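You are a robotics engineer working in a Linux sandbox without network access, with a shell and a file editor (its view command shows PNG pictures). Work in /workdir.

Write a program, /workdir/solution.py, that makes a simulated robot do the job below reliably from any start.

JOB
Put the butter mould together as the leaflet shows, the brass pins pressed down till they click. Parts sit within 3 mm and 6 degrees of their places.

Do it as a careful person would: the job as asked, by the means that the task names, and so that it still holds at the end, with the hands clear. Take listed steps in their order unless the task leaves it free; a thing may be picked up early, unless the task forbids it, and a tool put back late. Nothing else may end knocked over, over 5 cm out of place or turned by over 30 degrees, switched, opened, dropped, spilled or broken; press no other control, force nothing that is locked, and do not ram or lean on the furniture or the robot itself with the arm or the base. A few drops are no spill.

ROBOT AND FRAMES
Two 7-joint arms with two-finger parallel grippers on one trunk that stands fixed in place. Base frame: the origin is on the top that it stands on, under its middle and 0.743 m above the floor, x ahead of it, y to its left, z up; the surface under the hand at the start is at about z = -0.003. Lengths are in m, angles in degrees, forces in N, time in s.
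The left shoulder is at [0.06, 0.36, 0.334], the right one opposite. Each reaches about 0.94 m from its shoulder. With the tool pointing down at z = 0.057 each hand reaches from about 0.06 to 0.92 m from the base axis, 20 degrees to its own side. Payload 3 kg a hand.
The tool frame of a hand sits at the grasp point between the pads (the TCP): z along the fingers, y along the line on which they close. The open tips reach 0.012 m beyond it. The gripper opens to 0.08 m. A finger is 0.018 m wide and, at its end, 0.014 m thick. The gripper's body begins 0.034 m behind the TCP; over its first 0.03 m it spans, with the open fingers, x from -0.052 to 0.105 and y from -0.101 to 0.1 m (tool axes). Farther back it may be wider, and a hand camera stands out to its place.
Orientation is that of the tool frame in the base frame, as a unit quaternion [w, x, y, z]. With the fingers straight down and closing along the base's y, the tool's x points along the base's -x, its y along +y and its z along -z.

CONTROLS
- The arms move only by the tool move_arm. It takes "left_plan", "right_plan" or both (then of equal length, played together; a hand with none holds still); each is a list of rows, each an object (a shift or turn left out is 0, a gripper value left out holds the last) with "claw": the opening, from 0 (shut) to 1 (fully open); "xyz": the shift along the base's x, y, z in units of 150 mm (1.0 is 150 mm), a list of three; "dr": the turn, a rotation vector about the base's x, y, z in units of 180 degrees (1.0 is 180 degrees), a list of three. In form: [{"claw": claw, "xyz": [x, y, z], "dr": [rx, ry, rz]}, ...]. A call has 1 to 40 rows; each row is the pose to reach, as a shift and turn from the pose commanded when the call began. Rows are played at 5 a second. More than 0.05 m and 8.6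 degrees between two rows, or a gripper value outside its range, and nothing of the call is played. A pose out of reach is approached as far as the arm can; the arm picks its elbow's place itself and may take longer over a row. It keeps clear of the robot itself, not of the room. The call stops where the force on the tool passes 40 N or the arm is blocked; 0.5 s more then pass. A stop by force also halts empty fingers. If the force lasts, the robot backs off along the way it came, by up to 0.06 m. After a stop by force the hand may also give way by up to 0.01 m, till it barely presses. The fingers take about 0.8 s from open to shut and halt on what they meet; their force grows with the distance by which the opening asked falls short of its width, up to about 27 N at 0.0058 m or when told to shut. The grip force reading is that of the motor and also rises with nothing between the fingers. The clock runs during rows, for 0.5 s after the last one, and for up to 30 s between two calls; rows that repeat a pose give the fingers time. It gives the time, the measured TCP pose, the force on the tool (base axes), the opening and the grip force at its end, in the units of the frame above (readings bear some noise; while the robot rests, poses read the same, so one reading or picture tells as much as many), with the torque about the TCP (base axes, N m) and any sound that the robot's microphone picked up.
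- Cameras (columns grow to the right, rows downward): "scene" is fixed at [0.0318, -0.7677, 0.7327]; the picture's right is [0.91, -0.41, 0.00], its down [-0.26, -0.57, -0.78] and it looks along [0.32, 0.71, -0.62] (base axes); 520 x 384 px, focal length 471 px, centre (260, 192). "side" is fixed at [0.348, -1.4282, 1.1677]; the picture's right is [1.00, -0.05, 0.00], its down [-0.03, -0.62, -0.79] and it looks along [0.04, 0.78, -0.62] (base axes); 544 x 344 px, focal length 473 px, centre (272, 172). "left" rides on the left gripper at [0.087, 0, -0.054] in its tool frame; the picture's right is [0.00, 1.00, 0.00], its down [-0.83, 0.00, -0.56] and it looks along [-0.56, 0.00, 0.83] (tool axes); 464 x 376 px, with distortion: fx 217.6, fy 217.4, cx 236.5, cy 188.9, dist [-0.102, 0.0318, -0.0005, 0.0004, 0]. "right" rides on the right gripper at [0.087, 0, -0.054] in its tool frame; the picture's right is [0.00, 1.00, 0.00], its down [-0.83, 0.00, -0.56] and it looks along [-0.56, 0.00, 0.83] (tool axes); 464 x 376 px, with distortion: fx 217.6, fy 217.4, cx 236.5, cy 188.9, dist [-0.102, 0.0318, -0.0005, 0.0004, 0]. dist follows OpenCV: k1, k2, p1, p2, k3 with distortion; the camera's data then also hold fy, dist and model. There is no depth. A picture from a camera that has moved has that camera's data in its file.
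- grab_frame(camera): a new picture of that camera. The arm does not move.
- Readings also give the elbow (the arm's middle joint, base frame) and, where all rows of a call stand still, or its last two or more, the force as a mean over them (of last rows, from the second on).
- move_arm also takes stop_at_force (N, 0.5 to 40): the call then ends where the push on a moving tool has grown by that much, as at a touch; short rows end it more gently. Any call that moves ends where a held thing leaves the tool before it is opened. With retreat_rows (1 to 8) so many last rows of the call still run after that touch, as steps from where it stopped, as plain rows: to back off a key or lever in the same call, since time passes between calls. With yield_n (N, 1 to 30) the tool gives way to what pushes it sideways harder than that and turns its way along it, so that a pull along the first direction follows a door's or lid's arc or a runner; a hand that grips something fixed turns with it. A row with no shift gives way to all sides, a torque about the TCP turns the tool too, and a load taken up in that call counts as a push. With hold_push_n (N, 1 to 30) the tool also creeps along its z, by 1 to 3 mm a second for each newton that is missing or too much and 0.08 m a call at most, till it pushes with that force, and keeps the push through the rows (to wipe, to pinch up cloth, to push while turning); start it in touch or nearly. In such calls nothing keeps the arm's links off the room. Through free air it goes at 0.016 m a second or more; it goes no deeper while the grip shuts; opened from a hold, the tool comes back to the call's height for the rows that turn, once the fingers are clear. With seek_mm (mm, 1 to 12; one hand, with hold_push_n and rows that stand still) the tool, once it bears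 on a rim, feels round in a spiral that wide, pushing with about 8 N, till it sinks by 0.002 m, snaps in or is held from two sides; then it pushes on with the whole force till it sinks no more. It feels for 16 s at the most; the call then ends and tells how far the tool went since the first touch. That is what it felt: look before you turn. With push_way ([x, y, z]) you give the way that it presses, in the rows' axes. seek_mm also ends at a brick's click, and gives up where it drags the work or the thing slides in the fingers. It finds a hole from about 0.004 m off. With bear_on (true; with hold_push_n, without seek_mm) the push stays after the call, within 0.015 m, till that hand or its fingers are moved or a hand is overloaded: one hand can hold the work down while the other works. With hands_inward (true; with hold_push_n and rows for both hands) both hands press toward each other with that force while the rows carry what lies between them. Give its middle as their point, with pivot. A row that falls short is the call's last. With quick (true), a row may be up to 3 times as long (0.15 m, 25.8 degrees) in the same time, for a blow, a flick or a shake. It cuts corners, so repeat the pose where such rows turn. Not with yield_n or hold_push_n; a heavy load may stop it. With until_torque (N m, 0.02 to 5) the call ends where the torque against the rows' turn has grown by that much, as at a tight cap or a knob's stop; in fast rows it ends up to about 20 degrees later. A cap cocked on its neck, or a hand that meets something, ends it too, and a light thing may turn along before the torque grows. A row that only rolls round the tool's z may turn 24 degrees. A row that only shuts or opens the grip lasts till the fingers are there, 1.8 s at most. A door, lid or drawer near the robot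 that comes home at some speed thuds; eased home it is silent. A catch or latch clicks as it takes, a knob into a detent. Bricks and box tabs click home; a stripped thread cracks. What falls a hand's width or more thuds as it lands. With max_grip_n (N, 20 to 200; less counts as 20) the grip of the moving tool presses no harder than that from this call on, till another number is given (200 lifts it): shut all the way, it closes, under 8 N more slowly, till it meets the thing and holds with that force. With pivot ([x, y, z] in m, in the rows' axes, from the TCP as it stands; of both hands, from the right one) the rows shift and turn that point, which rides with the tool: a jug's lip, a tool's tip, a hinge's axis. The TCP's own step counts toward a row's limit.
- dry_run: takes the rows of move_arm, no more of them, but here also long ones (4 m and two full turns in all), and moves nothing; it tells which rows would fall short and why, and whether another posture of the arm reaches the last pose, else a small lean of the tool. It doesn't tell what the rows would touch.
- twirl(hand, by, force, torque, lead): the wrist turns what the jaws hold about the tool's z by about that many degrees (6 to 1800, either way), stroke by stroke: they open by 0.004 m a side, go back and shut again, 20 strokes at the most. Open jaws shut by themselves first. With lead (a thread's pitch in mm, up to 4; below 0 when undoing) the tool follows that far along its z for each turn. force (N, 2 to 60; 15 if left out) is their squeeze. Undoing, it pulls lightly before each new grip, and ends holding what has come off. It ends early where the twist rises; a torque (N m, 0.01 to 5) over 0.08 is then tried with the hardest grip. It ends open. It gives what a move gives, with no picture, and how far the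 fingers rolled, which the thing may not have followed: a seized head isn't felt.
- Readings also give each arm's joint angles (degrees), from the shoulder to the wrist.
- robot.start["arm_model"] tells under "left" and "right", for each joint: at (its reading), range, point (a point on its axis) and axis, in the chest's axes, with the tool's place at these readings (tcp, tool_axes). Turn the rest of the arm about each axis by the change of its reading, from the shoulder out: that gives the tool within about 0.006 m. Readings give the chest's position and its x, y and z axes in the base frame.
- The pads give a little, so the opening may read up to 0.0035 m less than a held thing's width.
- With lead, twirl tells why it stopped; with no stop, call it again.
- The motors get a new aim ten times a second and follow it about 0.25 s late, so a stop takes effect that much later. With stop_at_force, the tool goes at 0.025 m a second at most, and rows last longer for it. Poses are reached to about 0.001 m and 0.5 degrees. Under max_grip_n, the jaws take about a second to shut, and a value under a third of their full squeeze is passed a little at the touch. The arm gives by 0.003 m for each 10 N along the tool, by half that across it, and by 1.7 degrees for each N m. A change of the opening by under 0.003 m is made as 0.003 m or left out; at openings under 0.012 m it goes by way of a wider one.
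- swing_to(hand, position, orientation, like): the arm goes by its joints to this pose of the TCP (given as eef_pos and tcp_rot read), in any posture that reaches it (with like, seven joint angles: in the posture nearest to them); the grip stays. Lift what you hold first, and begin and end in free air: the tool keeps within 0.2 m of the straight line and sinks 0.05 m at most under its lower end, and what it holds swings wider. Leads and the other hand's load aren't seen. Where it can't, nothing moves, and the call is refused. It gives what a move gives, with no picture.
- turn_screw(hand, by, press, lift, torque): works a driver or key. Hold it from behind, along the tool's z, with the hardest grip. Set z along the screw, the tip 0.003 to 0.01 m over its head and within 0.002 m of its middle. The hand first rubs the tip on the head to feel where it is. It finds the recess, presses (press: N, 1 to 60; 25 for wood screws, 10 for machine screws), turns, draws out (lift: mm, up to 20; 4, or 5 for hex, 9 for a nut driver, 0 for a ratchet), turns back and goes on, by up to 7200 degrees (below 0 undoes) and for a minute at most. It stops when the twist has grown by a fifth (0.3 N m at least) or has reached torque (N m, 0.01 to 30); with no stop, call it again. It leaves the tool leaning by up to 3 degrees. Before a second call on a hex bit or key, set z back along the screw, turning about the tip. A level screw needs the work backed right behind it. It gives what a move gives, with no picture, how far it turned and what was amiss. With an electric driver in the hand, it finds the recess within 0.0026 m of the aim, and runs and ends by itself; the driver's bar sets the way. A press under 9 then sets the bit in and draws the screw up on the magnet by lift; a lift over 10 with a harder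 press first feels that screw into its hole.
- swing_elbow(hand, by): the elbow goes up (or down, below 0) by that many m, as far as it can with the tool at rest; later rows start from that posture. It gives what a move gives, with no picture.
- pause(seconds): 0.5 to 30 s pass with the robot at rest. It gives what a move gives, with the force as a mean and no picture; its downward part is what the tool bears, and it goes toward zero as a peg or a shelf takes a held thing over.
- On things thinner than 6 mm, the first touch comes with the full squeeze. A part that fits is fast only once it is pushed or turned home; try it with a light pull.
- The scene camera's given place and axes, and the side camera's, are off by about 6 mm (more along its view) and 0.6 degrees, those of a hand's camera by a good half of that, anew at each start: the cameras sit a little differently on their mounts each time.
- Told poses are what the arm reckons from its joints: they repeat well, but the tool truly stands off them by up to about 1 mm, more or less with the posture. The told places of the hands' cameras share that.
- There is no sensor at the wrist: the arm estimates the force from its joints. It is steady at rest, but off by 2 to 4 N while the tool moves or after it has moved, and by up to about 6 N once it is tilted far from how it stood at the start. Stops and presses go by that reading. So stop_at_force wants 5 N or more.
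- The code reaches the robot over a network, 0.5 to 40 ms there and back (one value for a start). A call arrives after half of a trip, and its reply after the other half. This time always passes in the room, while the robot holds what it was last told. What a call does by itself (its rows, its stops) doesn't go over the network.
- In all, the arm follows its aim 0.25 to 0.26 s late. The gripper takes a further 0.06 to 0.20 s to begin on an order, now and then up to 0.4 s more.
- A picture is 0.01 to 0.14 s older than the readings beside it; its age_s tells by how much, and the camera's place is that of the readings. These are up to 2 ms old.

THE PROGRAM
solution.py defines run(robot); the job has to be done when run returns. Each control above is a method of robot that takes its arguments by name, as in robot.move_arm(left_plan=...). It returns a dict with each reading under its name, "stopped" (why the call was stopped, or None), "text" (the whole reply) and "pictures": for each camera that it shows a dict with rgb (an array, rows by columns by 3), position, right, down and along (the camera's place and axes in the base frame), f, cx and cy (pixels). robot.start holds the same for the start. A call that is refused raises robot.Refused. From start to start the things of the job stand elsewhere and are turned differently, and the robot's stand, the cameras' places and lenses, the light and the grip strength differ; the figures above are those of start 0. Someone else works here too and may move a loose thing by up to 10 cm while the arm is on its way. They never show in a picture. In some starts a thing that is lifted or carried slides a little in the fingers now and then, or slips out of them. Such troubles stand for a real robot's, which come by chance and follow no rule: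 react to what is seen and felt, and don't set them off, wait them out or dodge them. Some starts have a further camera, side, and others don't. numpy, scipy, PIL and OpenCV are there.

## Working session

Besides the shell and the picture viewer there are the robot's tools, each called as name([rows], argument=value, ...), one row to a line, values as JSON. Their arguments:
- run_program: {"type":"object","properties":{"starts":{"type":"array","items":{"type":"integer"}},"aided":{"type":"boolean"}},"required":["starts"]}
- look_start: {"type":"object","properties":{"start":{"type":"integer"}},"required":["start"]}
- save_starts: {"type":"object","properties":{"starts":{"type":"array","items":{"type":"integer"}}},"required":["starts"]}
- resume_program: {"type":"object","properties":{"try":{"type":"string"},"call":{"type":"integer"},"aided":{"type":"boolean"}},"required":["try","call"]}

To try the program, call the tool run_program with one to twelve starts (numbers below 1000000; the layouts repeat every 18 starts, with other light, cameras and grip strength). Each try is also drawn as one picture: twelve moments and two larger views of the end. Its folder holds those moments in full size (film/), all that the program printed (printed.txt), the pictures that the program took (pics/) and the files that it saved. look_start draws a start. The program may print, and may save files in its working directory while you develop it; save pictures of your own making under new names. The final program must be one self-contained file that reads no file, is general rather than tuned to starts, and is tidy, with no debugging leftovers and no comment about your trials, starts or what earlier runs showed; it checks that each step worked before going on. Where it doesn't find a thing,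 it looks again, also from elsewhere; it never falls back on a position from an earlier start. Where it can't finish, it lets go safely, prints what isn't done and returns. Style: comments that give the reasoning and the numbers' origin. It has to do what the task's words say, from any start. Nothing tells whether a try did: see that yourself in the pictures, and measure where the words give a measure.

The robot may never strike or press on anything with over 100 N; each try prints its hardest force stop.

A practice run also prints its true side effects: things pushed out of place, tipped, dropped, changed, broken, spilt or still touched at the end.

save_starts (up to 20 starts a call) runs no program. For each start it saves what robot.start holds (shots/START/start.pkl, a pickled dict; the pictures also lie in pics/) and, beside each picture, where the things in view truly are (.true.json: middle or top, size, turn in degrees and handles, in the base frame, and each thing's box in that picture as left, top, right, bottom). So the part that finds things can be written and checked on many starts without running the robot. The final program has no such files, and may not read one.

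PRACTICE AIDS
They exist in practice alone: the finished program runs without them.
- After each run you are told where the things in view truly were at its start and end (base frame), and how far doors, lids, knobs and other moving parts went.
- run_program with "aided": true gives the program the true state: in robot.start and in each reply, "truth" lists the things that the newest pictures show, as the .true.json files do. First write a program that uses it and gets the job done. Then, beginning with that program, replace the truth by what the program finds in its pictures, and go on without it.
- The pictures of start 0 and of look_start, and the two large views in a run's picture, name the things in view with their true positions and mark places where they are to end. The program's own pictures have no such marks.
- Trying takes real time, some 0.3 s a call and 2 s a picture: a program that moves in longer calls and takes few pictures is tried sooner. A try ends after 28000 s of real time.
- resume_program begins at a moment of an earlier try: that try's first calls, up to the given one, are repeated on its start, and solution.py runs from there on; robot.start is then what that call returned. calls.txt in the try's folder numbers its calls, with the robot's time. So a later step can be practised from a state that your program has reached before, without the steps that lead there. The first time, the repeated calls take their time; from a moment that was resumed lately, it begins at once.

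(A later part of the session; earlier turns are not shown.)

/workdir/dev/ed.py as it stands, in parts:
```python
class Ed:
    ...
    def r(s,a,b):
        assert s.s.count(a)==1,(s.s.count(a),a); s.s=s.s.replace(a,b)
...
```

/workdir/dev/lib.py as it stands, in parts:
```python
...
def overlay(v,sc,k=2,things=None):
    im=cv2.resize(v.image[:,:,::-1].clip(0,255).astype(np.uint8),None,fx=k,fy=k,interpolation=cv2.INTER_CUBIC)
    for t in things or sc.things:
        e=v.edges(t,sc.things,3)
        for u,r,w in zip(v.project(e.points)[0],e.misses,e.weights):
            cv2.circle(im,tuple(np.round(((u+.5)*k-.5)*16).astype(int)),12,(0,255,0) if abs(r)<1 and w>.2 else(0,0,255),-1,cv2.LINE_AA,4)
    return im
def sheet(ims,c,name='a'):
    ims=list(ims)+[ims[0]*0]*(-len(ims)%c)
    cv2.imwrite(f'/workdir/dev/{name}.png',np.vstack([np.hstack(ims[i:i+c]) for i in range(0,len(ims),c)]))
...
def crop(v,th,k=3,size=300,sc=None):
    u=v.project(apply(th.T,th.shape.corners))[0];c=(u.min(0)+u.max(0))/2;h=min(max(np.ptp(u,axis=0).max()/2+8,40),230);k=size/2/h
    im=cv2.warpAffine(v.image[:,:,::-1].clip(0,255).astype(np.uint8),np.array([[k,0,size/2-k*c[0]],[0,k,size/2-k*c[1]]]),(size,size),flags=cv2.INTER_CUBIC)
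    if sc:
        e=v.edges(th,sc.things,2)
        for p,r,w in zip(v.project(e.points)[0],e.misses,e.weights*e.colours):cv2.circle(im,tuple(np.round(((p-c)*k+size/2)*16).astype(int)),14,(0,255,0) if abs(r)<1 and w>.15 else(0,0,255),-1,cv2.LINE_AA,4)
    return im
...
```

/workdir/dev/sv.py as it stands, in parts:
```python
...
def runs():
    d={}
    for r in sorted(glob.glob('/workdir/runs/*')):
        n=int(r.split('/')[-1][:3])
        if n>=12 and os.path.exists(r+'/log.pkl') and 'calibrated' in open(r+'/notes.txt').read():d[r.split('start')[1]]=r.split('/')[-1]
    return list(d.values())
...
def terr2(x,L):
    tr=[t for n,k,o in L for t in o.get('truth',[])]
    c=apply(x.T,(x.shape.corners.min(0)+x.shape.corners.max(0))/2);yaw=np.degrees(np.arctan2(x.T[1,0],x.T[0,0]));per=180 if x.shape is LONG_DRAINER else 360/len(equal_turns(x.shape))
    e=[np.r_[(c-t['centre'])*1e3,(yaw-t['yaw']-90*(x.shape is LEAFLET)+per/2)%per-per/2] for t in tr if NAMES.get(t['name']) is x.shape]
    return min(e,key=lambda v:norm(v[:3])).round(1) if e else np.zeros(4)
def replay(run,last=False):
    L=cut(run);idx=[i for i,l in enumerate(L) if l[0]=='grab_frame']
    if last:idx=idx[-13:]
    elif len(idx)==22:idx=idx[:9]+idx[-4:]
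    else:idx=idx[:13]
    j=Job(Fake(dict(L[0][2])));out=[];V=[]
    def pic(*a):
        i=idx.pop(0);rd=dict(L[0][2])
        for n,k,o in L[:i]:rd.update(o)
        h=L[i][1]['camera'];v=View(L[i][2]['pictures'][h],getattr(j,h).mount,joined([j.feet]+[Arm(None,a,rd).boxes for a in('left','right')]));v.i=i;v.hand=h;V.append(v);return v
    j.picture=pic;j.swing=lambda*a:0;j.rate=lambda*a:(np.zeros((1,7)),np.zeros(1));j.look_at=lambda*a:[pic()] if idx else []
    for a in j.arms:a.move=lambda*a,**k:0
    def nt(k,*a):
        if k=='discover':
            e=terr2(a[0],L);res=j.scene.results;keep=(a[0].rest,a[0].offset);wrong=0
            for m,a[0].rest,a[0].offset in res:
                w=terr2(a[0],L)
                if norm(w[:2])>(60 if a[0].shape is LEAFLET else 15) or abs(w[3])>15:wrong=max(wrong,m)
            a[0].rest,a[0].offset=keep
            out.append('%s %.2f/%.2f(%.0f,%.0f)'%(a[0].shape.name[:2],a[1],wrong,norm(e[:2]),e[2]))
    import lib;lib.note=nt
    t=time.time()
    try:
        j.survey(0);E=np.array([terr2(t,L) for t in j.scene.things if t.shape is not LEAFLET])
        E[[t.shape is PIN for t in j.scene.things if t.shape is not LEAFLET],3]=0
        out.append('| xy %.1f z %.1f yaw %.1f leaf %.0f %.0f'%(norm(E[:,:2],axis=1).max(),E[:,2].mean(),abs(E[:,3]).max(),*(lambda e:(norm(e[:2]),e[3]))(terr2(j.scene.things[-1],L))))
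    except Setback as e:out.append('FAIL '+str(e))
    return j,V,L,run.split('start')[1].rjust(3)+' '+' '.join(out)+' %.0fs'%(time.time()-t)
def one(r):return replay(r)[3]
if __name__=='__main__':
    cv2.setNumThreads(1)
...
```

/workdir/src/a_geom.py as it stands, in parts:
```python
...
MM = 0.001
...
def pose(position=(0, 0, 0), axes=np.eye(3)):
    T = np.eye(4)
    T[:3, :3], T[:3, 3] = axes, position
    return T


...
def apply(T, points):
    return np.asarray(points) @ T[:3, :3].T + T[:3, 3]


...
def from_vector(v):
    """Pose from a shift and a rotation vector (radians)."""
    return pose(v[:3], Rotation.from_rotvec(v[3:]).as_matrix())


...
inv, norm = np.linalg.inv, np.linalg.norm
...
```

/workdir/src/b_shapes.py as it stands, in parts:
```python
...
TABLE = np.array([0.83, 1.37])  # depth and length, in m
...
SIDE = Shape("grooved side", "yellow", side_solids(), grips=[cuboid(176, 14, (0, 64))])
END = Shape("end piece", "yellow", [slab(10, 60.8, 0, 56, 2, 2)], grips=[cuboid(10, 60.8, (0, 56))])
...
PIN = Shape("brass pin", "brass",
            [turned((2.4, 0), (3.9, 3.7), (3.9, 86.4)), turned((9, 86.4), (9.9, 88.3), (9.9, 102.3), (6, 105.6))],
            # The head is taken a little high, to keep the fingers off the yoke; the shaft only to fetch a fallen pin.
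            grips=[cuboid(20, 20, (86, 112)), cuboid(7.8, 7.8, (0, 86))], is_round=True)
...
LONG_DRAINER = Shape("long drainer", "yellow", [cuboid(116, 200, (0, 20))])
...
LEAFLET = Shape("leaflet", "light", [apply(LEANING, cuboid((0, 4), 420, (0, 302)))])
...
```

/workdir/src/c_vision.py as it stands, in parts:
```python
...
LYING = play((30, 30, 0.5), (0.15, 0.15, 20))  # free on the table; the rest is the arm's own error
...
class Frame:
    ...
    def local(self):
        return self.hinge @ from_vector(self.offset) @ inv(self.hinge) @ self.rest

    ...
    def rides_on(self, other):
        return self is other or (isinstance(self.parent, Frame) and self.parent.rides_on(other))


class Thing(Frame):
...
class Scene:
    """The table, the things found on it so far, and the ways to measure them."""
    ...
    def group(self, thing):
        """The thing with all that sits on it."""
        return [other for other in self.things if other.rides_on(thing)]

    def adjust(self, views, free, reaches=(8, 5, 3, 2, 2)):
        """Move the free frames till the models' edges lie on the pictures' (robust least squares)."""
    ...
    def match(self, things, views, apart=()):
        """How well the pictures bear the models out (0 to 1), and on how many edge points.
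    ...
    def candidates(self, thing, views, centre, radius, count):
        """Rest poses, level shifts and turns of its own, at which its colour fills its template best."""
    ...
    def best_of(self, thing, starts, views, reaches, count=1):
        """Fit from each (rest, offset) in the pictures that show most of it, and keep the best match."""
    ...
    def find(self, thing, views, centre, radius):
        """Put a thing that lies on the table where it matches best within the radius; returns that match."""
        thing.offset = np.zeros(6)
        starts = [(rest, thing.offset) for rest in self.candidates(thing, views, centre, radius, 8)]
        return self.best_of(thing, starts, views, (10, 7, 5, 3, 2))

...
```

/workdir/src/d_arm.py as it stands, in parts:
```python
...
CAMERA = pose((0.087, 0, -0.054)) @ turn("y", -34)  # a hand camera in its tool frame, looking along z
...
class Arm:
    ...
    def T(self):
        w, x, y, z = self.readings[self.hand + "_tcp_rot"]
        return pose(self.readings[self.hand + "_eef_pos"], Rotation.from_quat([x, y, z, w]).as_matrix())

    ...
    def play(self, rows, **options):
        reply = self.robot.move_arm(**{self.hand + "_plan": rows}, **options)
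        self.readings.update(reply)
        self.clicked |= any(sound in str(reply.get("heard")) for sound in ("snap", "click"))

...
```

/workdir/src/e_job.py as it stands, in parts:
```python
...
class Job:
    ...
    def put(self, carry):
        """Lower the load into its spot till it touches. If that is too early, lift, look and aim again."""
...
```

```bash
cd /workdir/dev; grep -n "STANCES" -A3 ../src/d_arm.py | head -40; cat > t1.py <<'E'
from sv import *
import lib
ims=[]
for run in [r for r in runs() if r.split('start')[1] in('10','55','65','56')]:
    j,V,L,s=replay(run);print(s);sc=j.scene
    sc.table.offset=np.zeros(6)
    for a in j.arms:a.mount.offset=np.zeros(6)
    for v in V:v.offset=np.zeros(6)
    th=Thing(LEAFLET,sc.table,pose(),LYING+play((0,0,2),0));sc.things=[th]
    C=sc.candidates(th,V[:9],sc.table.T[:3,3],TABLE[1]/2,8)
    for c in C:
        th.rest=c;th.offset=np.zeros(6);e=terr2(th,L)
        m=sc.best_of(th,[(c,np.zeros(6))],V[:9],(20,14,10,7,5,3),9)
        print(e,terr2(th,L),round(m,2))
    th.rest=C[0];th.offset=np.zeros(6)
    ims+=[overlay(v,sc,1) for v in (V[0],V[1],V[6],V[8])]
sheet(ims,4)
E
python t1.py
```

```text
7:STANCES = np.array(list(itertools.product(range(-180, 180, 15), range(0, 61, 12), (1, 1.25, 1.55, 1.9))))
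8-# The foot and the leaning pole of the stand between the arms.
9-STAND = joined([boxes_around([cuboid(110, 110, (0, 60)), cuboid((-110, 70), 56, (60, 115))], 5 * MM),
10-                capsule(np.array([0, 0, 0.11]), (-0.12, 0, 0.9), 0.03)])
--
277:        """The tool poses for STANCES; headings count from the point's bearing."""
278-        return np.array([pose(point) @ turn("z", self.bearing(point) + heading) @ turn("y", -slant) @ DOWN
279:                         @ pose((0, 0, -distance * factor)) for heading, slant, factor in STANCES]) @ inv(CAMERA)
280-
281-    def route(self, goal, on_tool, obstacles):
282-        """Postures to swing through: straight in the joints if that is free.
 10 le 0.20/0.20(89,6) ba 0.86/0.57(7,11) lo 0.55/0.32(2,2) sh 0.71/0.44(1,2) pr 0.80/0.53(3,2) pr 0.93/0.50(1,3) yo 0.70/0.30(1,2) yo 0.65/0.30(2,2) | xy 1.6 z 3.1 yaw 0.8 leaf 83 0 9s
[-12.2  -2.7   4.8  -1. ] [-26.5   5.9  11.2   0.2] 0.3
[-39.   34.1   4.8 -16. ] [-36.   10.9  14.3  -4.2] 0.1
[-234.4  229.8    4.8   26. ] [-236.1  241.5    0.1   27.3] 0.05
[-32.1 -81.4   4.8  14. ] [-30.3 -61.9  11.    0.1] 0.17
[ -34.4 -105.4    4.8   -4. ] [-32.1 -99.4  10.4   0.2] 0.15
[-236.8  219.6    4.8   11. ] [-243.   207.7   16.    13.8] 0.03
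[ -4.9 101.    4.8   2. ] [-21.  115.7  14.2   0.2] 0.18
[  0.  153.5   4.8 -22. ] [-18.1 177.8  15.    0.3] 0.17
 55 le 0.12/0.12(309,-0) FAIL the leaflet was not found 1s
[-314.2  -76.5    3.8  -31.5] [-316.9  -47.5    5.1  -30.3] 0.05
[-308.3  -60.8    3.8  -16.5] [-312.2  -58.8    8.   -14.6] 0.05
[-312.7 -197.4    3.8  -31.5] [-316.7 -199.5    4.9  -33.6] 0.03
[-207.3 -114.9    3.8    7.5] [-231.6 -101.1    3.7    8.6] 0.04
[ 5.4 -3.6  3.8 -1.5] [-12.8 -11.9   9.4   0. ] 0.42
[-323.3   55.4    3.8  -25.5] [-333.2   58.    12.9  -26.9] 0.06
[-301.   -44.8    3.8   -1.5] [-297.   -51.9  -11.3   -2.3] 0.05
[-272.6 -181.3    3.8  -10.5] [-279.2 -142.6   -1.2  -12.3] 0.05
 56 le 0.37/0.35(24,2) ba 0.94/0.57(4,-3) lo 0.29/0.23(4,9) FAIL the long drainer was not found 3s
[-24.7  -5.    7.8  -9. ] [-21.5  -4.1   3.1  -0.1] 0.31
[-249.5  -21.5    7.8   -9. ] [-267.9  -11.2   14.4   -3.9] 0.06
[-260.5 -160.3    7.8   -6. ] [-267.7 -158.2    5.9   -7. ] 0.06
[-221.4  209.7    7.8   -9. ] [-215.8  236.5   12.3   -8.4] 0.08
[-22.3 -24.7   7.8   6. ] [-21.5  -4.1   3.   -0.1] 0.31
[-234.2  -25.2    7.8    9. ] [-247.5  -31.1    3.7    6.5] 0.04
[-213.3 -173.8    7.8    9. ] [-216.8 -174.3   18.6   14.4] 0.03
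[-42.7  27.4   7.8 -24. ] [-68.9  -3.   17.1 -17.6] 0.04
 65 le 0.17/0.17(123,5) ba 0.97/0.57(3,7) lo 0.82/0.32(1,5) sh 0.79/0.50(0,5) pr 0.81/0.31(4,5) pr 0.90/0.40(0,5) yo 0.80/0.35(4,5) yo 0.65/0.35(1,5) | xy 1.6 z 5.3 yaw 0.5 leaf 111 0 9s
[-346.6  -69.2    5.8   -5.5] [-363.8  -80.5   12.7   -5. ] 0.05
[-35.1 -20.6   5.8   0.5] [-24.4  -3.9  10.1   0.2] 0.25
[-362.8 -191.8    5.8   -5.5] [-360.6 -169.8   28.1   -3.2] 0.07
[-369.2 -127.3    5.8  -20.5] [-373.9 -133.8    9.8  -17.5] 0.06
[-31.9 -40.1   5.8  15.5] [-24.3  -4.   10.1   0.2] 0.25
[-38.6  14.1   5.8 -14.5] [-24.4  -4.   10.1   0.2] 0.25
[-345.6  -74.     5.8    9.5] [-352.5  -67.5    3.9   10.2] 0.06
[-346.9   65.7    5.8   -2.5] [-356.8   73.2   16.9   -4. ] 0.05
```

View /workdir/dev/a.png

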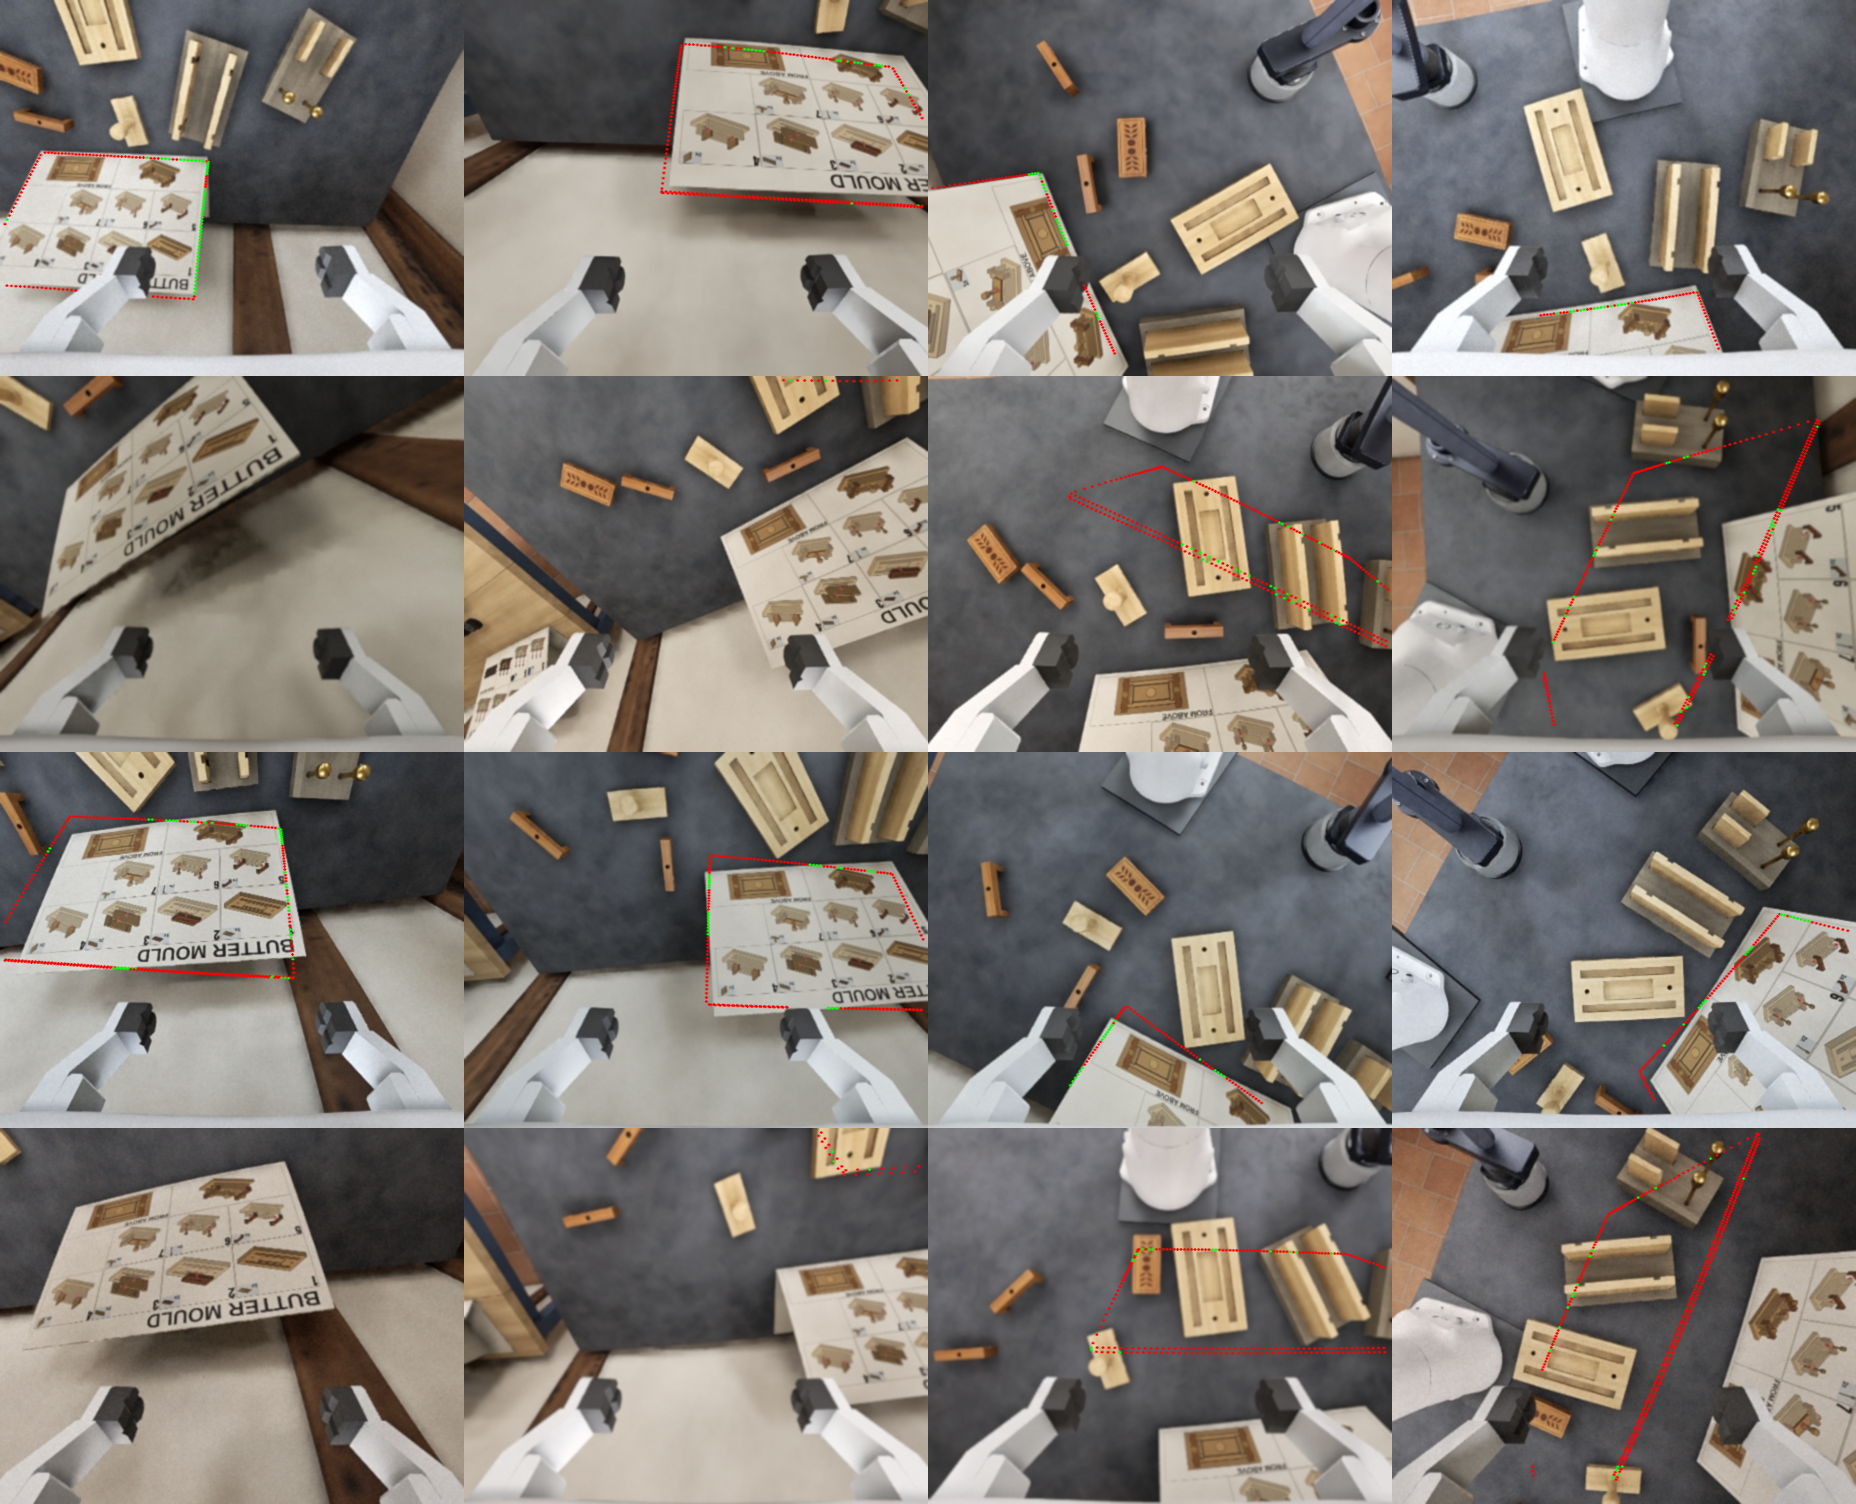

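```bash
cd /workdir/dev; grep -n "mount" ../src/d_arm.py; cat > t1.py <<'E'
from sv import *
import lib
ims=[]
for run in [r for r in runs() if r.split('start')[1] in('44','56','15')]:
    j,V,L,s=replay(run);print(s);sc=j.scene
    print(sc.table.offset*U,*[(a.mount.offset*U).round(2) for a in j.arms],(j.base.offset*U).round(2))
    ld=next(t for t in sc.things if t.shape is LONG_DRAINER)
    print([('%s %.2f %d'%(v.hand[0],*sc.match([j.base],[v]))) for v in V])
    print([('%s %.2f %d'%(v.hand[0],*sc.match(sc.group(ld),[v]))) for v in V])
    v=max(V,key=lambda v:sc.match([ld],[v])[1])
    ims+=[crop(v,ld,size=500,sc=sc),crop(V[8],ld,size=500,sc=sc)]
sheet(ims,3)
E
python t1.py
```

```text
183:        self.mount = Frame(None, pose(), play(3, 0.35))  # how its camera sits off the told pose
 15 le 0.35/0.16(23,3) ba 0.92/0.59(2,-4) lo 0.46/0.30(3,6) sh 0.80/0.58(0,6) pr 0.73/0.42(0,7) pr 0.92/0.45(2,6) yo 0.61/0.33(2,7) yo 0.59/0.30(1,7) | xy 0.9 z 0.0 yaw 0.6 leaf 21 0 9s
[ 0.          0.         -3.88026466  0.00152407 -0.0024668   0.        ] [ 1.75 -0.33 -4.15  0.25 -0.47 -0.25] [ 3.26  2.17  1.38 -0.11 -0.15 -0.02] [-0.07  1.71 -0.22  0.02 -0.02 -0.81]
['l 0.78 194', 'r 0.92 248', 'r 0.88 223', 'r 0.90 227', 'r 0.91 241', 'r 0.85 161', 'r 0.92 264', 'l 0.81 83', 'l 0.92 294', 'l 0.96 449', 'l 0.93 447', 'r 0.80 539', 'r 0.92 540']
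['l 0.80 77', 'r 0.49 46', 'r 0.75 112', 'r 0.73 118', 'r 0.56 45', 'r 0.00 0', 'r 0.73 155', 'l 0.62 177', 'l 0.80 169', 'l 0.68 229', 'l 0.72 207', 'r 0.61 187', 'r 0.72 198']
 44 le 0.45/0.14(21,-1) ba 0.77/0.54(3,-3) lo 0.38/0.26(4,5) FAIL the long drainer was not found 3s
[ 0.00001886  0.00002432 -1.39701794  0.03315276 -0.03234123  0.00004332] [ 2.05 -1.09 -1.8  -0.26 -0.09 -0.15] [ 5.73 -2.99  6.87  0.13 -0.   -0.09] [ 3.99  1.23 -6.36  0.11  0.05  1.71]
['l 0.90 105', 'r 0.00 0', 'r 0.70 253', 'r 0.77 264', 'r 0.92 221', 'r 0.88 186', 'r 0.96 310', 'l 0.61 154', 'l 0.78 321', 'l 0.96 446', 'l 0.94 447', 'r 0.84 487', 'r 0.91 486']
['l 0.40 12', 'r 0.00 0', 'r 0.36 113', 'r 0.71 133', 'r 0.12 1', 'r 0.19 4', 'r 0.76 180', 'l 0.35 110', 'l 0.27 207', 'l 0.46 204', 'l 0.38 201', 'r 0.34 201', 'r 0.35 111']
 56 le 0.37/0.35(24,2) ba 0.94/0.57(4,-3) lo 0.29/0.23(4,9) FAIL the long drainer was not found 3s
[ 0.00004788  0.00002091  2.82999223  0.00800769 -0.02533405  0.00002164] [ 2.01  3.02 -3.27  0.01  0.01  0.04] [ 0.51 -0.14 -1.17 -0.07  0.25 -0.47] [-1.22  1.69 -7.6   0.04  0.11 -3.27]
['l 0.62 96', 'r 0.85 213', 'r 0.81 243', 'r 0.83 262', 'r 0.95 235', 'r 0.88 151', 'r 0.92 289', 'l 0.91 193', 'l 0.94 299', 'l 0.94 451', 'l 0.94 447', 'r 0.91 531', 'r 0.91 540']
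['l 0.26 49', 'r 0.26 94', 'r 0.35 130', 'r 0.39 136', 'r 0.46 99', 'r 0.00 0', 'r 0.45 88', 'l 0.43 162', 'l 0.55 206', 'l 0.23 222', 'l 0.40 195', 'r 0.29 214', 'r 0.20 158']
```

View /workdir/dev/a.png

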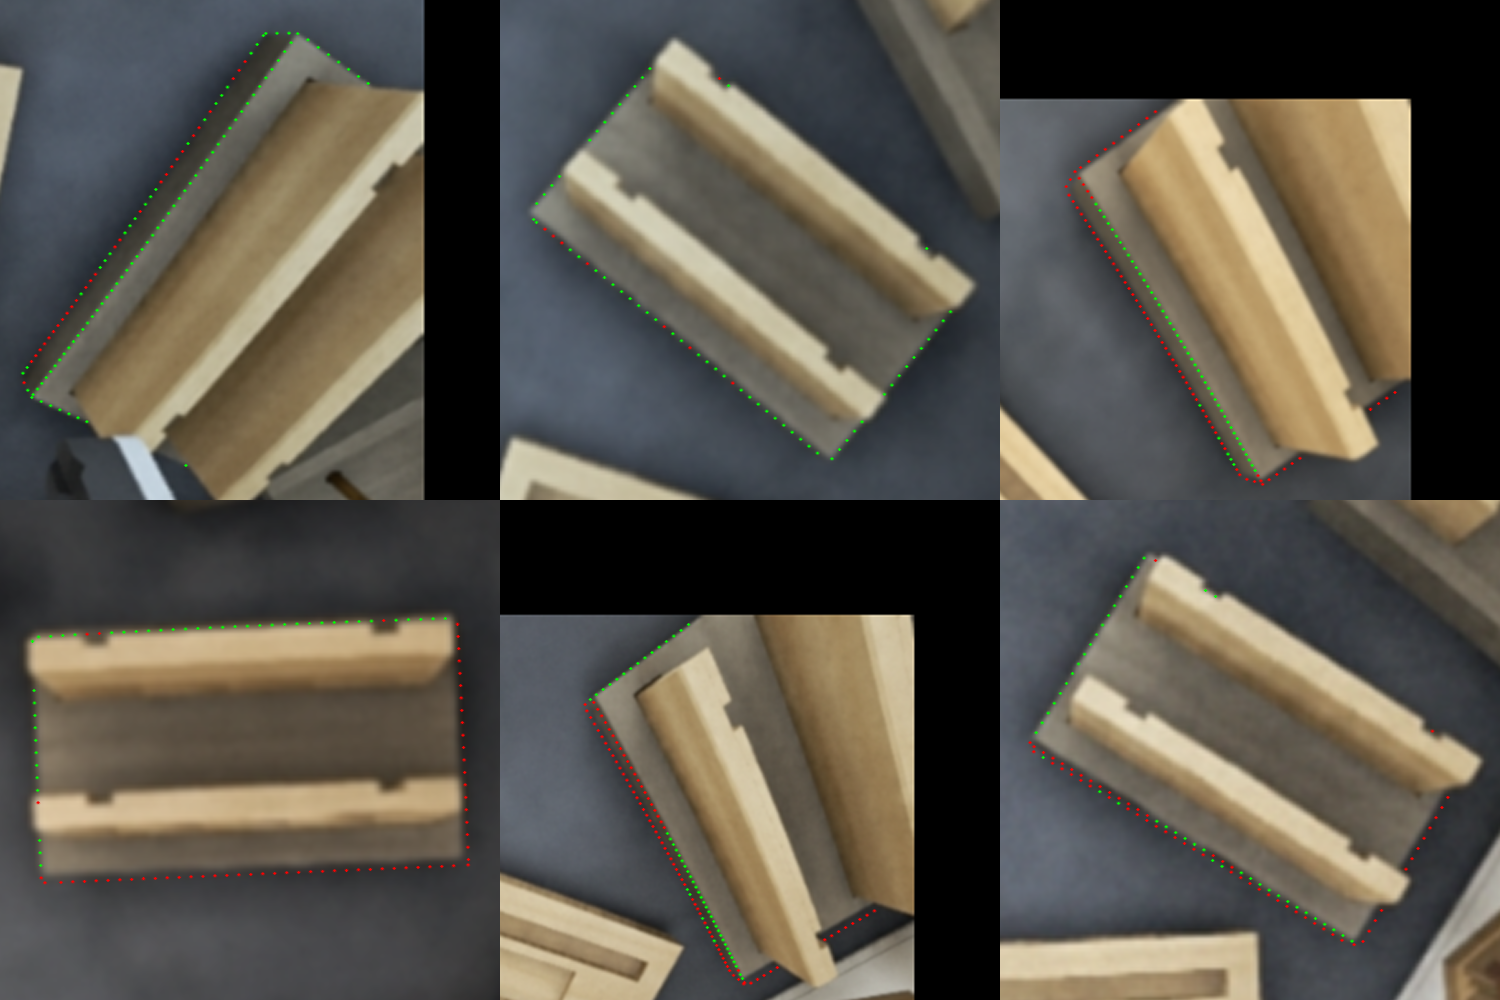

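```bash
cd /workdir; cp -r src src_v6; cd dev; cat > e1.py <<'E'
from ed import *
with Ed('c_vision.py') as e:
    e.r('''        # For each colour, from 1 where a pixel has it to 0 where it shows the table.
''','''        light = np.clip((warmth + 0.12 * green - 0.08) / 0.06, 0, 1)
        # For each colour, from 1 where a pixel has it to 0 where it shows the table.
''')
    e.r('''"light": np.clip((warmth + 0.12 * green - 0.08) / 0.06, 0, 1)}''','''"light": light, "paper": light * np.clip((0.35 - warmth) / 0.1, 0, 1) * (blue > 0.3)}''')
    e.r('''        moving = [thing for thing in self.things if any(thing.rides_on(frame) for frame in free)]
''','''        moving = [thing for thing in self.things if any(thing.rides_on(frame) for frame in free)
                  and (thing.shape is not LEAFLET or thing in free)]  # its model is too rough to calibrate on
''')
    e.r('''        return self.best_of(thing, starts, views, (10, 7, 5, 3, 2))

    def guesses''','''        if thing.shape is LEAFLET:  # it is so large that one picture may show just one of its edges
            return self.best_of(thing, starts, views, (20, 14, 10, 7, 5, 3), len(views))
        return self.best_of(thing, starts, views, (10, 7, 5, 3, 2))

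    def guesses''')
with Ed('e_job.py') as e:
    e.r('''        scene.things.remove(leaflet)  # its model is too rough to calibrate on
        scene.adjust(views[5:], unknowns + scene.things + views[5:], (5, 3, 2, 2))
        scene.things.append(leaflet)
''','''        scene.adjust(views[5:], unknowns + scene.things[1:] + views[5:], (5, 3, 2, 2))
        scene.adjust(views, [leaflet], (5, 3, 2))
''')
E
PYTHONPATH=. python e1.py; sed -i 's/terr2(j.scene.things\[-1\],L)/terr2(j.scene.things[0],L)/' sv.py; OMP_NUM_THREADS=1 OPENBLAS_NUM_THREADS=1 timeout 570 python sv.py | sed -E 's/ (le|ba|lo|sh|pr|yo) / /g; s/0\.([0-9][0-9])/\1/g'
```

```text
  1 31/08(21,0) 95/64(4,1) 83/36(1,-0) 77/45(1,0) 84/53(0,0) 93/36(2,-0) 90/40(1,0) 80/32(0,0) | xy 0.9 z 1.1 yaw 0.5 leaf 20 0 11s
 11 39/09(20,3) 84/56(3,-2) 85/41(1,0) 85/61(0,-0) 82/31(0,0) 94/41(0,-0) 84/41(0,0) 65/41(0,0) | xy 0.7 z -1.1 yaw 0.5 leaf 19 0 10s
 12 31/15(17,-1) 82/59(4,-2) 67/31(0,1) 67/39(0,1) 84/38(1,1) 94/43(0,0) 90/45(0,1) 72/30(1,1) | xy 1.0 z 0.4 yaw 0.5 leaf 19 0 10s
 16 25/15(19,8) 96/66(8,1) 61/34(0,-0) 75/41(2,-1) 78/60(0,-1) 89/47(1,-1) 86/30(1,-1) 81/30(1,-1) | xy 1.1 z 1.5 yaw 0.4 leaf 19 0 10s
 17 32/08(18,4) 76/44(4,-2) 74/35(1,-0) 79/40(1,-0) 83/32(1,-0) 91/43(1,1) 83/34(2,-0) 71/32(1,-0) | xy 1.5 z 0.2 yaw 0.5 leaf 19 0 10s
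 25 24/09(20,-5) 75/59(5,8) 83/45(1,1) 81/57(1,0) 79/46(0,1) 90/47(0,0) 83/36(1,0) 66/26(2,0) | xy 1.3 z 2.2 yaw 0.5 leaf 20 -0 10s
  6 40/24(19,-2) 91/68(4,-4) 72/28(1,0) 82/55(1,0) 80/31(1,0) 92/46(1,1) 86/34(1,0) 85/34(2,0) | xy 1.1 z -1.1 yaw 0.5 leaf 19 -0 10s
  8 37/06(19,0) 76/61(5,1) 79/27(2,1) 77/45(1,1) 72/33(1,1) 85/51(1,0) 92/31(0,1) 70/30(1,1) | xy 1.5 z 1.2 yaw 0.6 leaf 19 -0 11s
 10 30/18(27,11) 86/57(7,11) 64/34(1,-0) 75/47(1,-0) 84/48(1,-0) 93/50(0,1) 69/25(1,-0) 67/25(0,-0) | xy 1.6 z 3.1 yaw 0.8 leaf 21 -0 10s
 13 33/20(18,6) 79/50(5,3) 85/36(0,-1) 81/39(1,-1) 78/56(0,-1) 92/51(1,0) 91/40(1,-1) 88/31(1,-1) | xy 0.9 z 0.2 yaw 0.7 leaf 20 0 11s
 14 32/16(19,5) 94/59(3,3) 85/29(0,-0) 83/48(0,-0) 81/36(1,-0) 90/41(1,-0) 88/40(0,-0) 85/35(1,-0) | xy 1.2 z 0.8 yaw 0.5 leaf 20 0 10s
 15 25/15(21,0) 92/59(2,-4) 69/31(1,-0) 78/55(0,0) 74/40(1,0) 95/44(0,-0) 67/31(0,-0) 59/20(0,-0) | xy 0.9 z 0.0 yaw 0.6 leaf 19 0 11s
  2 32/21(19,-4) 95/61(4,-2) 80/26(0,0) 83/37(1,0) 80/44(1,0) 85/48(1,-0) 83/32(0,0) 83/32(0,0) | xy 1.3 z 0.5 yaw 0.5 leaf 19 -0 10s
 23 30/09(16,2) 87/38(5,3) 80/28(1,-1) 77/31(1,-1) 68/32(1,-1) 86/44(1,-1) 85/42(1,-1) 85/31(0,-1) | xy 1.0 z -0.6 yaw 0.5 leaf 20 -0 11s
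  3 26/11(21,8) 82/51(2,2) 59/36(1,0) 81/54(1,0) 77/40(0,0) 89/45(1,0) 91/44(1,0) 66/32(1,0) | xy 1.0 z 1.9 yaw 0.5 leaf 20 0 10s
  9 34/18(20,2) 77/51(5,-2) 76/24(1,-0) 77/51(1,-1) 82/32(1,-1) 90/36(2,-1) 90/41(1,-1) 79/41(1,-1) | xy 1.0 z 1.0 yaw 0.5 leaf 21 0 11s
  0 24/19(15,0) 82/49(2,-6) 78/34(1,-0) 83/42(0,0) 76/40(1,-0) 83/43(1,1) 90/43(0,0) 56/41(1,-0) | xy 1.3 z -0.1 yaw 0.5 leaf 19 -0 10s
  4 37/10(24,5) 94/63(9,1) 59/22(1,1) 75/38(1,0) 87/33(1,0) 95/46(0,-0) 87/44(2,0) 72/25(1,0) | xy 1.3 z 0.4 yaw 0.5 leaf 20 -0 11s
 37 22/12(23,3) 84/60(1,6) 79/28(1,-1) 84/41(1,-1) 86/41(1,-0) 93/38(0,0) 90/44(1,-1) 82/34(0,-0) | xy 0.9 z 1.5 yaw 0.6 leaf 20 0 11s
 42 47/27(21,1) 97/67(1,-3) 71/35(0,-1) 82/57(1,-1) 78/42(0,-1) 93/44(1,-0) 88/54(1,-1) 88/31(1,-1) | xy 0.9 z -0.5 yaw 0.6 leaf 20 -0 11s
 43 38/27(18,-1) 95/52(3,2) 80/27(1,-0) 82/62(1,-0) 60/49(1,-0) 91/51(3,0) 86/33(2,-0) 81/27(2,-0) | xy 1.2 z -0.9 yaw 0.5 leaf 19 -0 10s
 50 26/16(19,8) 97/57(8,-3) 63/27(0,0) 79/40(1,0) 81/28(0,1) 79/42(0,0) 91/41(0,0) 73/35(1,0) | xy 0.8 z 0.5 yaw 0.5 leaf 20 0 10s
 52 25/07(16,7) 96/65(6,6) 73/41(1,0) 75/44(1,0) 80/26(1,0) 82/40(3,-0) 84/41(1,0) 81/41(1,0) | xy 1.8 z 2.8 yaw 0.6 leaf 19 0 10s
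 53 20/08(20,-3) 79/50(4,-11) 81/40(0,-1) 80/40(1,-1) 83/34(0,-1) 92/43(1,0) 83/30(1,-0) 69/30(1,-0) | xy 1.3 z -3.3 yaw 0.7 leaf 19 -0 10s
 41 38/06(21,2) 92/61(3,2) 74/31(1,1) 78/52(0,1) 67/29(0,1) 90/44(0,1) 88/36(1,1) 87/27(1,1) | xy 0.9 z 0.9 yaw 0.3 leaf 20 -0 10s
 44 24/15(20,1) 77/54(3,-3) 85/32(1,-1) 82/41(1,-1) 75/24(1,-1) 79/48(1,-1) 90/29(1,-1) 67/22(1,-1) | xy 1.1 z 1.2 yaw 0.5 leaf 20 -0 11s
 46 29/20(20,1) 90/61(5,2) 66/47(1,0) 80/60(0,0) 75/51(1,0) 93/43(1,-0) 64/25(0,0) 61/25(0,0) | xy 0.8 z -0.2 yaw 0.7 leaf 20 -0 10s
 47 21/17(27,9) 95/63(5,1) 83/41(0,0) 83/59(1,-0) 83/26(1,-0) 94/38(0,-0) 84/30(1,-0) 66/37(2,-0) | xy 0.8 z 1.7 yaw 0.4 leaf 21 0 10s
 48 31/15(18,-3) 84/58(4,-4) 77/37(0,0) 81/43(0,0) 80/46(1,0) 94/37(1,-0) 85/27(1,0) 70/27(1,0) | xy 1.3 z 0.3 yaw 0.6 leaf 19 0 10s
 54 34/16(14,-4) 85/50(5,-6) 73/34(0,-1) 83/43(1,-1) 81/38(2,-1) 83/44(2,-1) 77/42(0,-1) 65/42(2,-1) | xy 0.9 z -2.9 yaw 0.5 leaf 19 0 10s
 55 42/06(17,9) 97/65(4,5) 69/30(1,0) 77/42(1,0) 84/49(1,0) 93/39(1,0) 91/43(0,0) 60/31(1,0) | xy 1.7 z 1.9 yaw 0.6 leaf 19 0 11s
 56 31/14(22,3) 94/57(4,-3) 71/34(1,-1) 86/49(1,-1) 79/44(1,-1) 92/39(1,-0) 84/25(1,-1) 79/25(1,-1) | xy 1.0 z 0.0 yaw 0.5 leaf 21 -0 10s
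 57 42/26(21,6) 79/51(2,-3) 69/29(1,-0) 80/54(0,0) 85/34(1,0) 90/42(1,1) 86/41(2,-0) 67/23(0,-0) | xy 1.7 z 0.4 yaw 0.5 leaf 20 0 10s
 58 34/16(19,-1) 91/57(2,-3) 70/25(0,-1) 77/47(0,-1) 76/30(0,-1) 89/45(1,-0) 88/35(1,-1) 72/32(1,-1) | xy 0.8 z -1.5 yaw 0.6 leaf 19 -0 10s
 59 33/15(21,3) 86/57(3,2) 78/24(1,0) 81/55(0,-0) 71/35(1,-0) 88/50(0,-0) 87/41(1,-0) 79/30(0,-0) | xy 0.8 z 0.9 yaw 0.4 leaf 20 -0 10s
 60 37/06(18,-7) 97/65(4,-6) 74/33(0,-0) 85/55(0,-0) 76/28(0,-0) 93/47(1,-0) 88/46(1,-0) 82/30(1,-0) | xy 1.1 z -3.9 yaw 0.4 leaf 18 -0 10s
 61 38/08(15,3) 94/60(4,-2) 76/32(0,-1) 83/60(1,-1) 61/53(0,-1) 92/48(1,-0) 85/48(0,-1) 84/27(1,-1) | xy 0.8 z -1.1 yaw 0.5 leaf 19 -0 10s
 62 35/21(22,6) 77/55(1,4) 84/29(2,-0) 87/42(1,-0) 76/31(1,-0) 85/42(1,-0) 89/46(0,-0) 68/29(1,-0) | xy 1.1 z 1.5 yaw 0.6 leaf 20 -0 10s
 63 40/21(23,1) 74/45(4,-1) 66/28(0,-1) 70/32(1,-1) 78/33(1,-1) 94/39(0,0) 82/33(1,-1) 76/33(1,-1) | xy 1.0 z 1.3 yaw 0.5 leaf 21 0 10s
 64 32/18(20,8) 84/58(2,6) 57/32(2,-1) 80/61(1,-1) 77/45(1,-0) 92/49(2,0) 55/23(1,-1) 55/16(1,-1) | xy 1.4 z 1.6 yaw 0.7 leaf 20 -0 10s
 65 25/12(25,10) 97/57(3,7) 82/40(1,1) 79/53(0,1) 84/31(0,1) 89/39(1,1) 80/31(0,1) 77/30(1,1) | xy 1.6 z 5.3 yaw 0.6 leaf 21 0 10s
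```

```bash
cd /workdir/dev; cat > sv2.py <<'E'
from sv import *
import lib,copy
def one(run):
    calls=[];orig=Scene.adjust
    snap={}
    def adj(s,views,free,reaches=(8,5,3,2,2)):
        if len(free)>12 and not snap:
            snap['o']=[(f,f.rest,f.offset.copy()) for f in free]
        return orig(s,views,free,reaches)
    Scene.adjust=adj;cg=Scene.check_grooves
    j,V,L,s=replay(run);Scene.adjust=orig;sc=j.scene;M=[a.mount for a in j.arms];TH=sc.things[1:]
    grooved=[(t,t.rest) for t in TH if t.shape is SIDE]
    def reset():
        for f,r,o in snap['o']:f.offset=o.copy()
        for v in V:v.offset=np.zeros(6)
    def probe():return np.array([apply(CAMERA@from_vector(m.offset)@inv(CAMERA),np.array([0,0,.07])) for m in M])*1e3
    def errs():
        E=np.array([terr2(t,L) for t in TH]);return norm(E[:,:2],axis=1).max(),E[:,2].mean(),sc.match(TH,V)[0]
    R=[(probe(),errs())]
    for views,free in((V,[sc.table]+M+TH+V),(V,[sc.table]+M+TH),(V,TH),(V,M+TH+V)):
        reset();sc.adjust(views,free,(5,3,2,2));R.append((probe(),errs()))
    # true mounts
    for t in TH:
        if t.parent is sc.table:
            e=terr2(t,L);t.put(sc.table,inv(sc.table.T)@pose(-e[:3]*MM)@t.T,t.freedom)
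    for v in V:v.offset=np.zeros(6)
    sc.adjust(V,M+V,(5,3,2,2));P=probe()
    return np.array([np.r_[(p-P).ravel(),e] for p,e in R])
if __name__=='__main__':
    cv2.setNumThreads(1)
    with mp.Pool(2) as p:A=np.array(p.map(one,runs()))
    np.save('sv2.npy',A)
    print('mean');print(A.mean(0).round(2));print('std');print(A.std(0).round(2));print('max');print(abs(A).max(0).round(2))
E
OMP_NUM_THREADS=1 OPENBLAS_NUM_THREADS=1 timeout 1500 python sv2.py
```

```text
multiprocessing.pool.RemoteTraceback: 
"""
Traceback (most recent call last):
  File "/workdir/dev/sv2.py", line 27, in one
    sc.adjust(V,M+V,(5,3,2,2));P=probe()
    ~~~~~~~~~^^^^^^^^^^^^^^^^^
  File "<string>", line 655, in adjust
ValueError: not enough values to unpack (expected 3, got 0)
"""

The above exception was the direct cause of the following exception:

Traceback (most recent call last):
  File "/workdir/dev/sv2.py", line 31, in <module>
    with mp.Pool(2) as p:A=np.array(p.map(one,runs()))
                                    ~~~~~^^^^^^^^^^^^
ValueError: not enough values to unpack (expected 3, got 0)
```

```bash
cd /workdir/dev; sed -i 's/    sc.adjust(V,M+V,(5,3,2,2));P=probe()/    sc.table.put(None,sc.table.T,play(.001,.001));sc.adjust(V,[sc.table]+M+V,(5,3,2,2));P=probe()/' sv2.py; OMP_NUM_THREADS=1 OPENBLAS_NUM_THREADS=1 timeout 1500 python sv2.py
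```

```text
mean
[[ 0.16  0.08 -0.28  0.1   0.09 -0.29  1.13  0.47  0.84]
 [ 0.09  0.07 -0.21  0.04  0.05 -0.17  1.09  0.39  0.85]
 [ 0.05  0.08 -0.08 -0.02  0.04 -0.12  1.17  0.14  0.85]
 [-0.07  0.08  0.12 -0.17  0.04  0.07  1.21 -0.08  0.85]
 [-0.21 -0.06  0.21 -0.24 -0.07  0.27  1.07 -0.18  0.85]]
std
[[0.9  0.47 1.23 0.93 0.38 1.26 0.29 1.66 0.02]
 [0.48 0.35 0.63 0.54 0.29 0.6  0.29 0.88 0.02]
 [0.37 0.36 0.41 0.37 0.33 0.45 0.3  0.46 0.02]
 [0.46 0.4  0.5  0.44 0.36 0.56 0.31 0.56 0.02]
 [0.38 0.32 0.44 0.38 0.26 0.46 0.28 0.52 0.02]]
max
[[2.9  1.33 3.94 2.64 1.19 4.3  1.8  5.33 0.88]
 [1.52 0.83 1.94 1.43 0.71 2.09 1.81 2.78 0.88]
 [0.93 0.86 0.86 1.24 0.89 0.9  1.8  0.96 0.88]
 [0.97 0.89 1.15 1.41 1.14 1.44 1.9  1.22 0.88]
 [1.26 0.89 1.24 1.48 0.65 1.4  1.81 1.28 0.88]]
```

```bash
cd /workdir/dev; cat > e1.py <<'E'
from ed import *
with Ed('e_job.py') as e:
    e.r('''scene.adjust(views[5:], unknowns + scene.things[1:] + views[5:], (5, 3, 2, 2))''','''scene.adjust(views, unknowns + scene.things[1:], (5, 3, 2, 2))''')
E
PYTHONPATH=. python e1.py; cat > sv3.py <<'E'
from sv import *
def one(run):
    j,V,L,s=replay(run);sc=j.scene
    r=[sc.match(sc.group(t),V)[0] for t in sc.things if t.parent is sc.table]+[min(sc.match([t],V)[0] for t in sc.things if t.shape is k) for k in(SIDE,END,PIN)]
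    lf=sc.things[0];o=lf.offset;w=[]
    for d in(-.06,.06):
        lf.offset=o+np.r_[lf.local[:3,1]*d,0,0,0];w.append(sc.match([lf],V)[0])
    m=sc.find(lf,V,sc.table.T[:3,3],TABLE[1]/2)
    return r+[max(w),m,norm(terr2(lf,L)[:2])]
if __name__=='__main__':
    cv2.setNumThreads(1)
    with mp.Pool(2) as p:A=np.array(p.map(one,runs()))
    print(np.sort(A,0)[[0,1,2,20,-2,-1]].round(2))
E
OMP_NUM_THREADS=1 OPENBLAS_NUM_THREADS=1 timeout 1500 python sv3.py
```

```text
[[ 0.43  0.84  0.68  0.63  0.63  0.68  0.48  0.6   0.62  0.24  0.15  0.27  0.43 18.  ]
 [ 0.44  0.85  0.68  0.65  0.64  0.7   0.58  0.61  0.63  0.28  0.17  0.27  0.44 18.94]
 [ 0.44  0.85  0.7   0.66  0.65  0.73  0.63  0.61  0.63  0.3   0.21  0.27  0.45 18.96]
 [ 0.5   0.91  0.74  0.69  0.72  0.82  0.72  0.7   0.7   0.4   0.3   0.31  0.51 19.73]
 [ 0.62  0.93  0.8   0.74  0.76  0.89  0.81  0.81  0.76  0.48  0.41  0.39  0.62 20.55]
 [ 0.62  0.93  0.82  0.75  0.78  0.89  0.82  0.81  0.77  0.49  0.47  0.4   0.62 20.77]]
```

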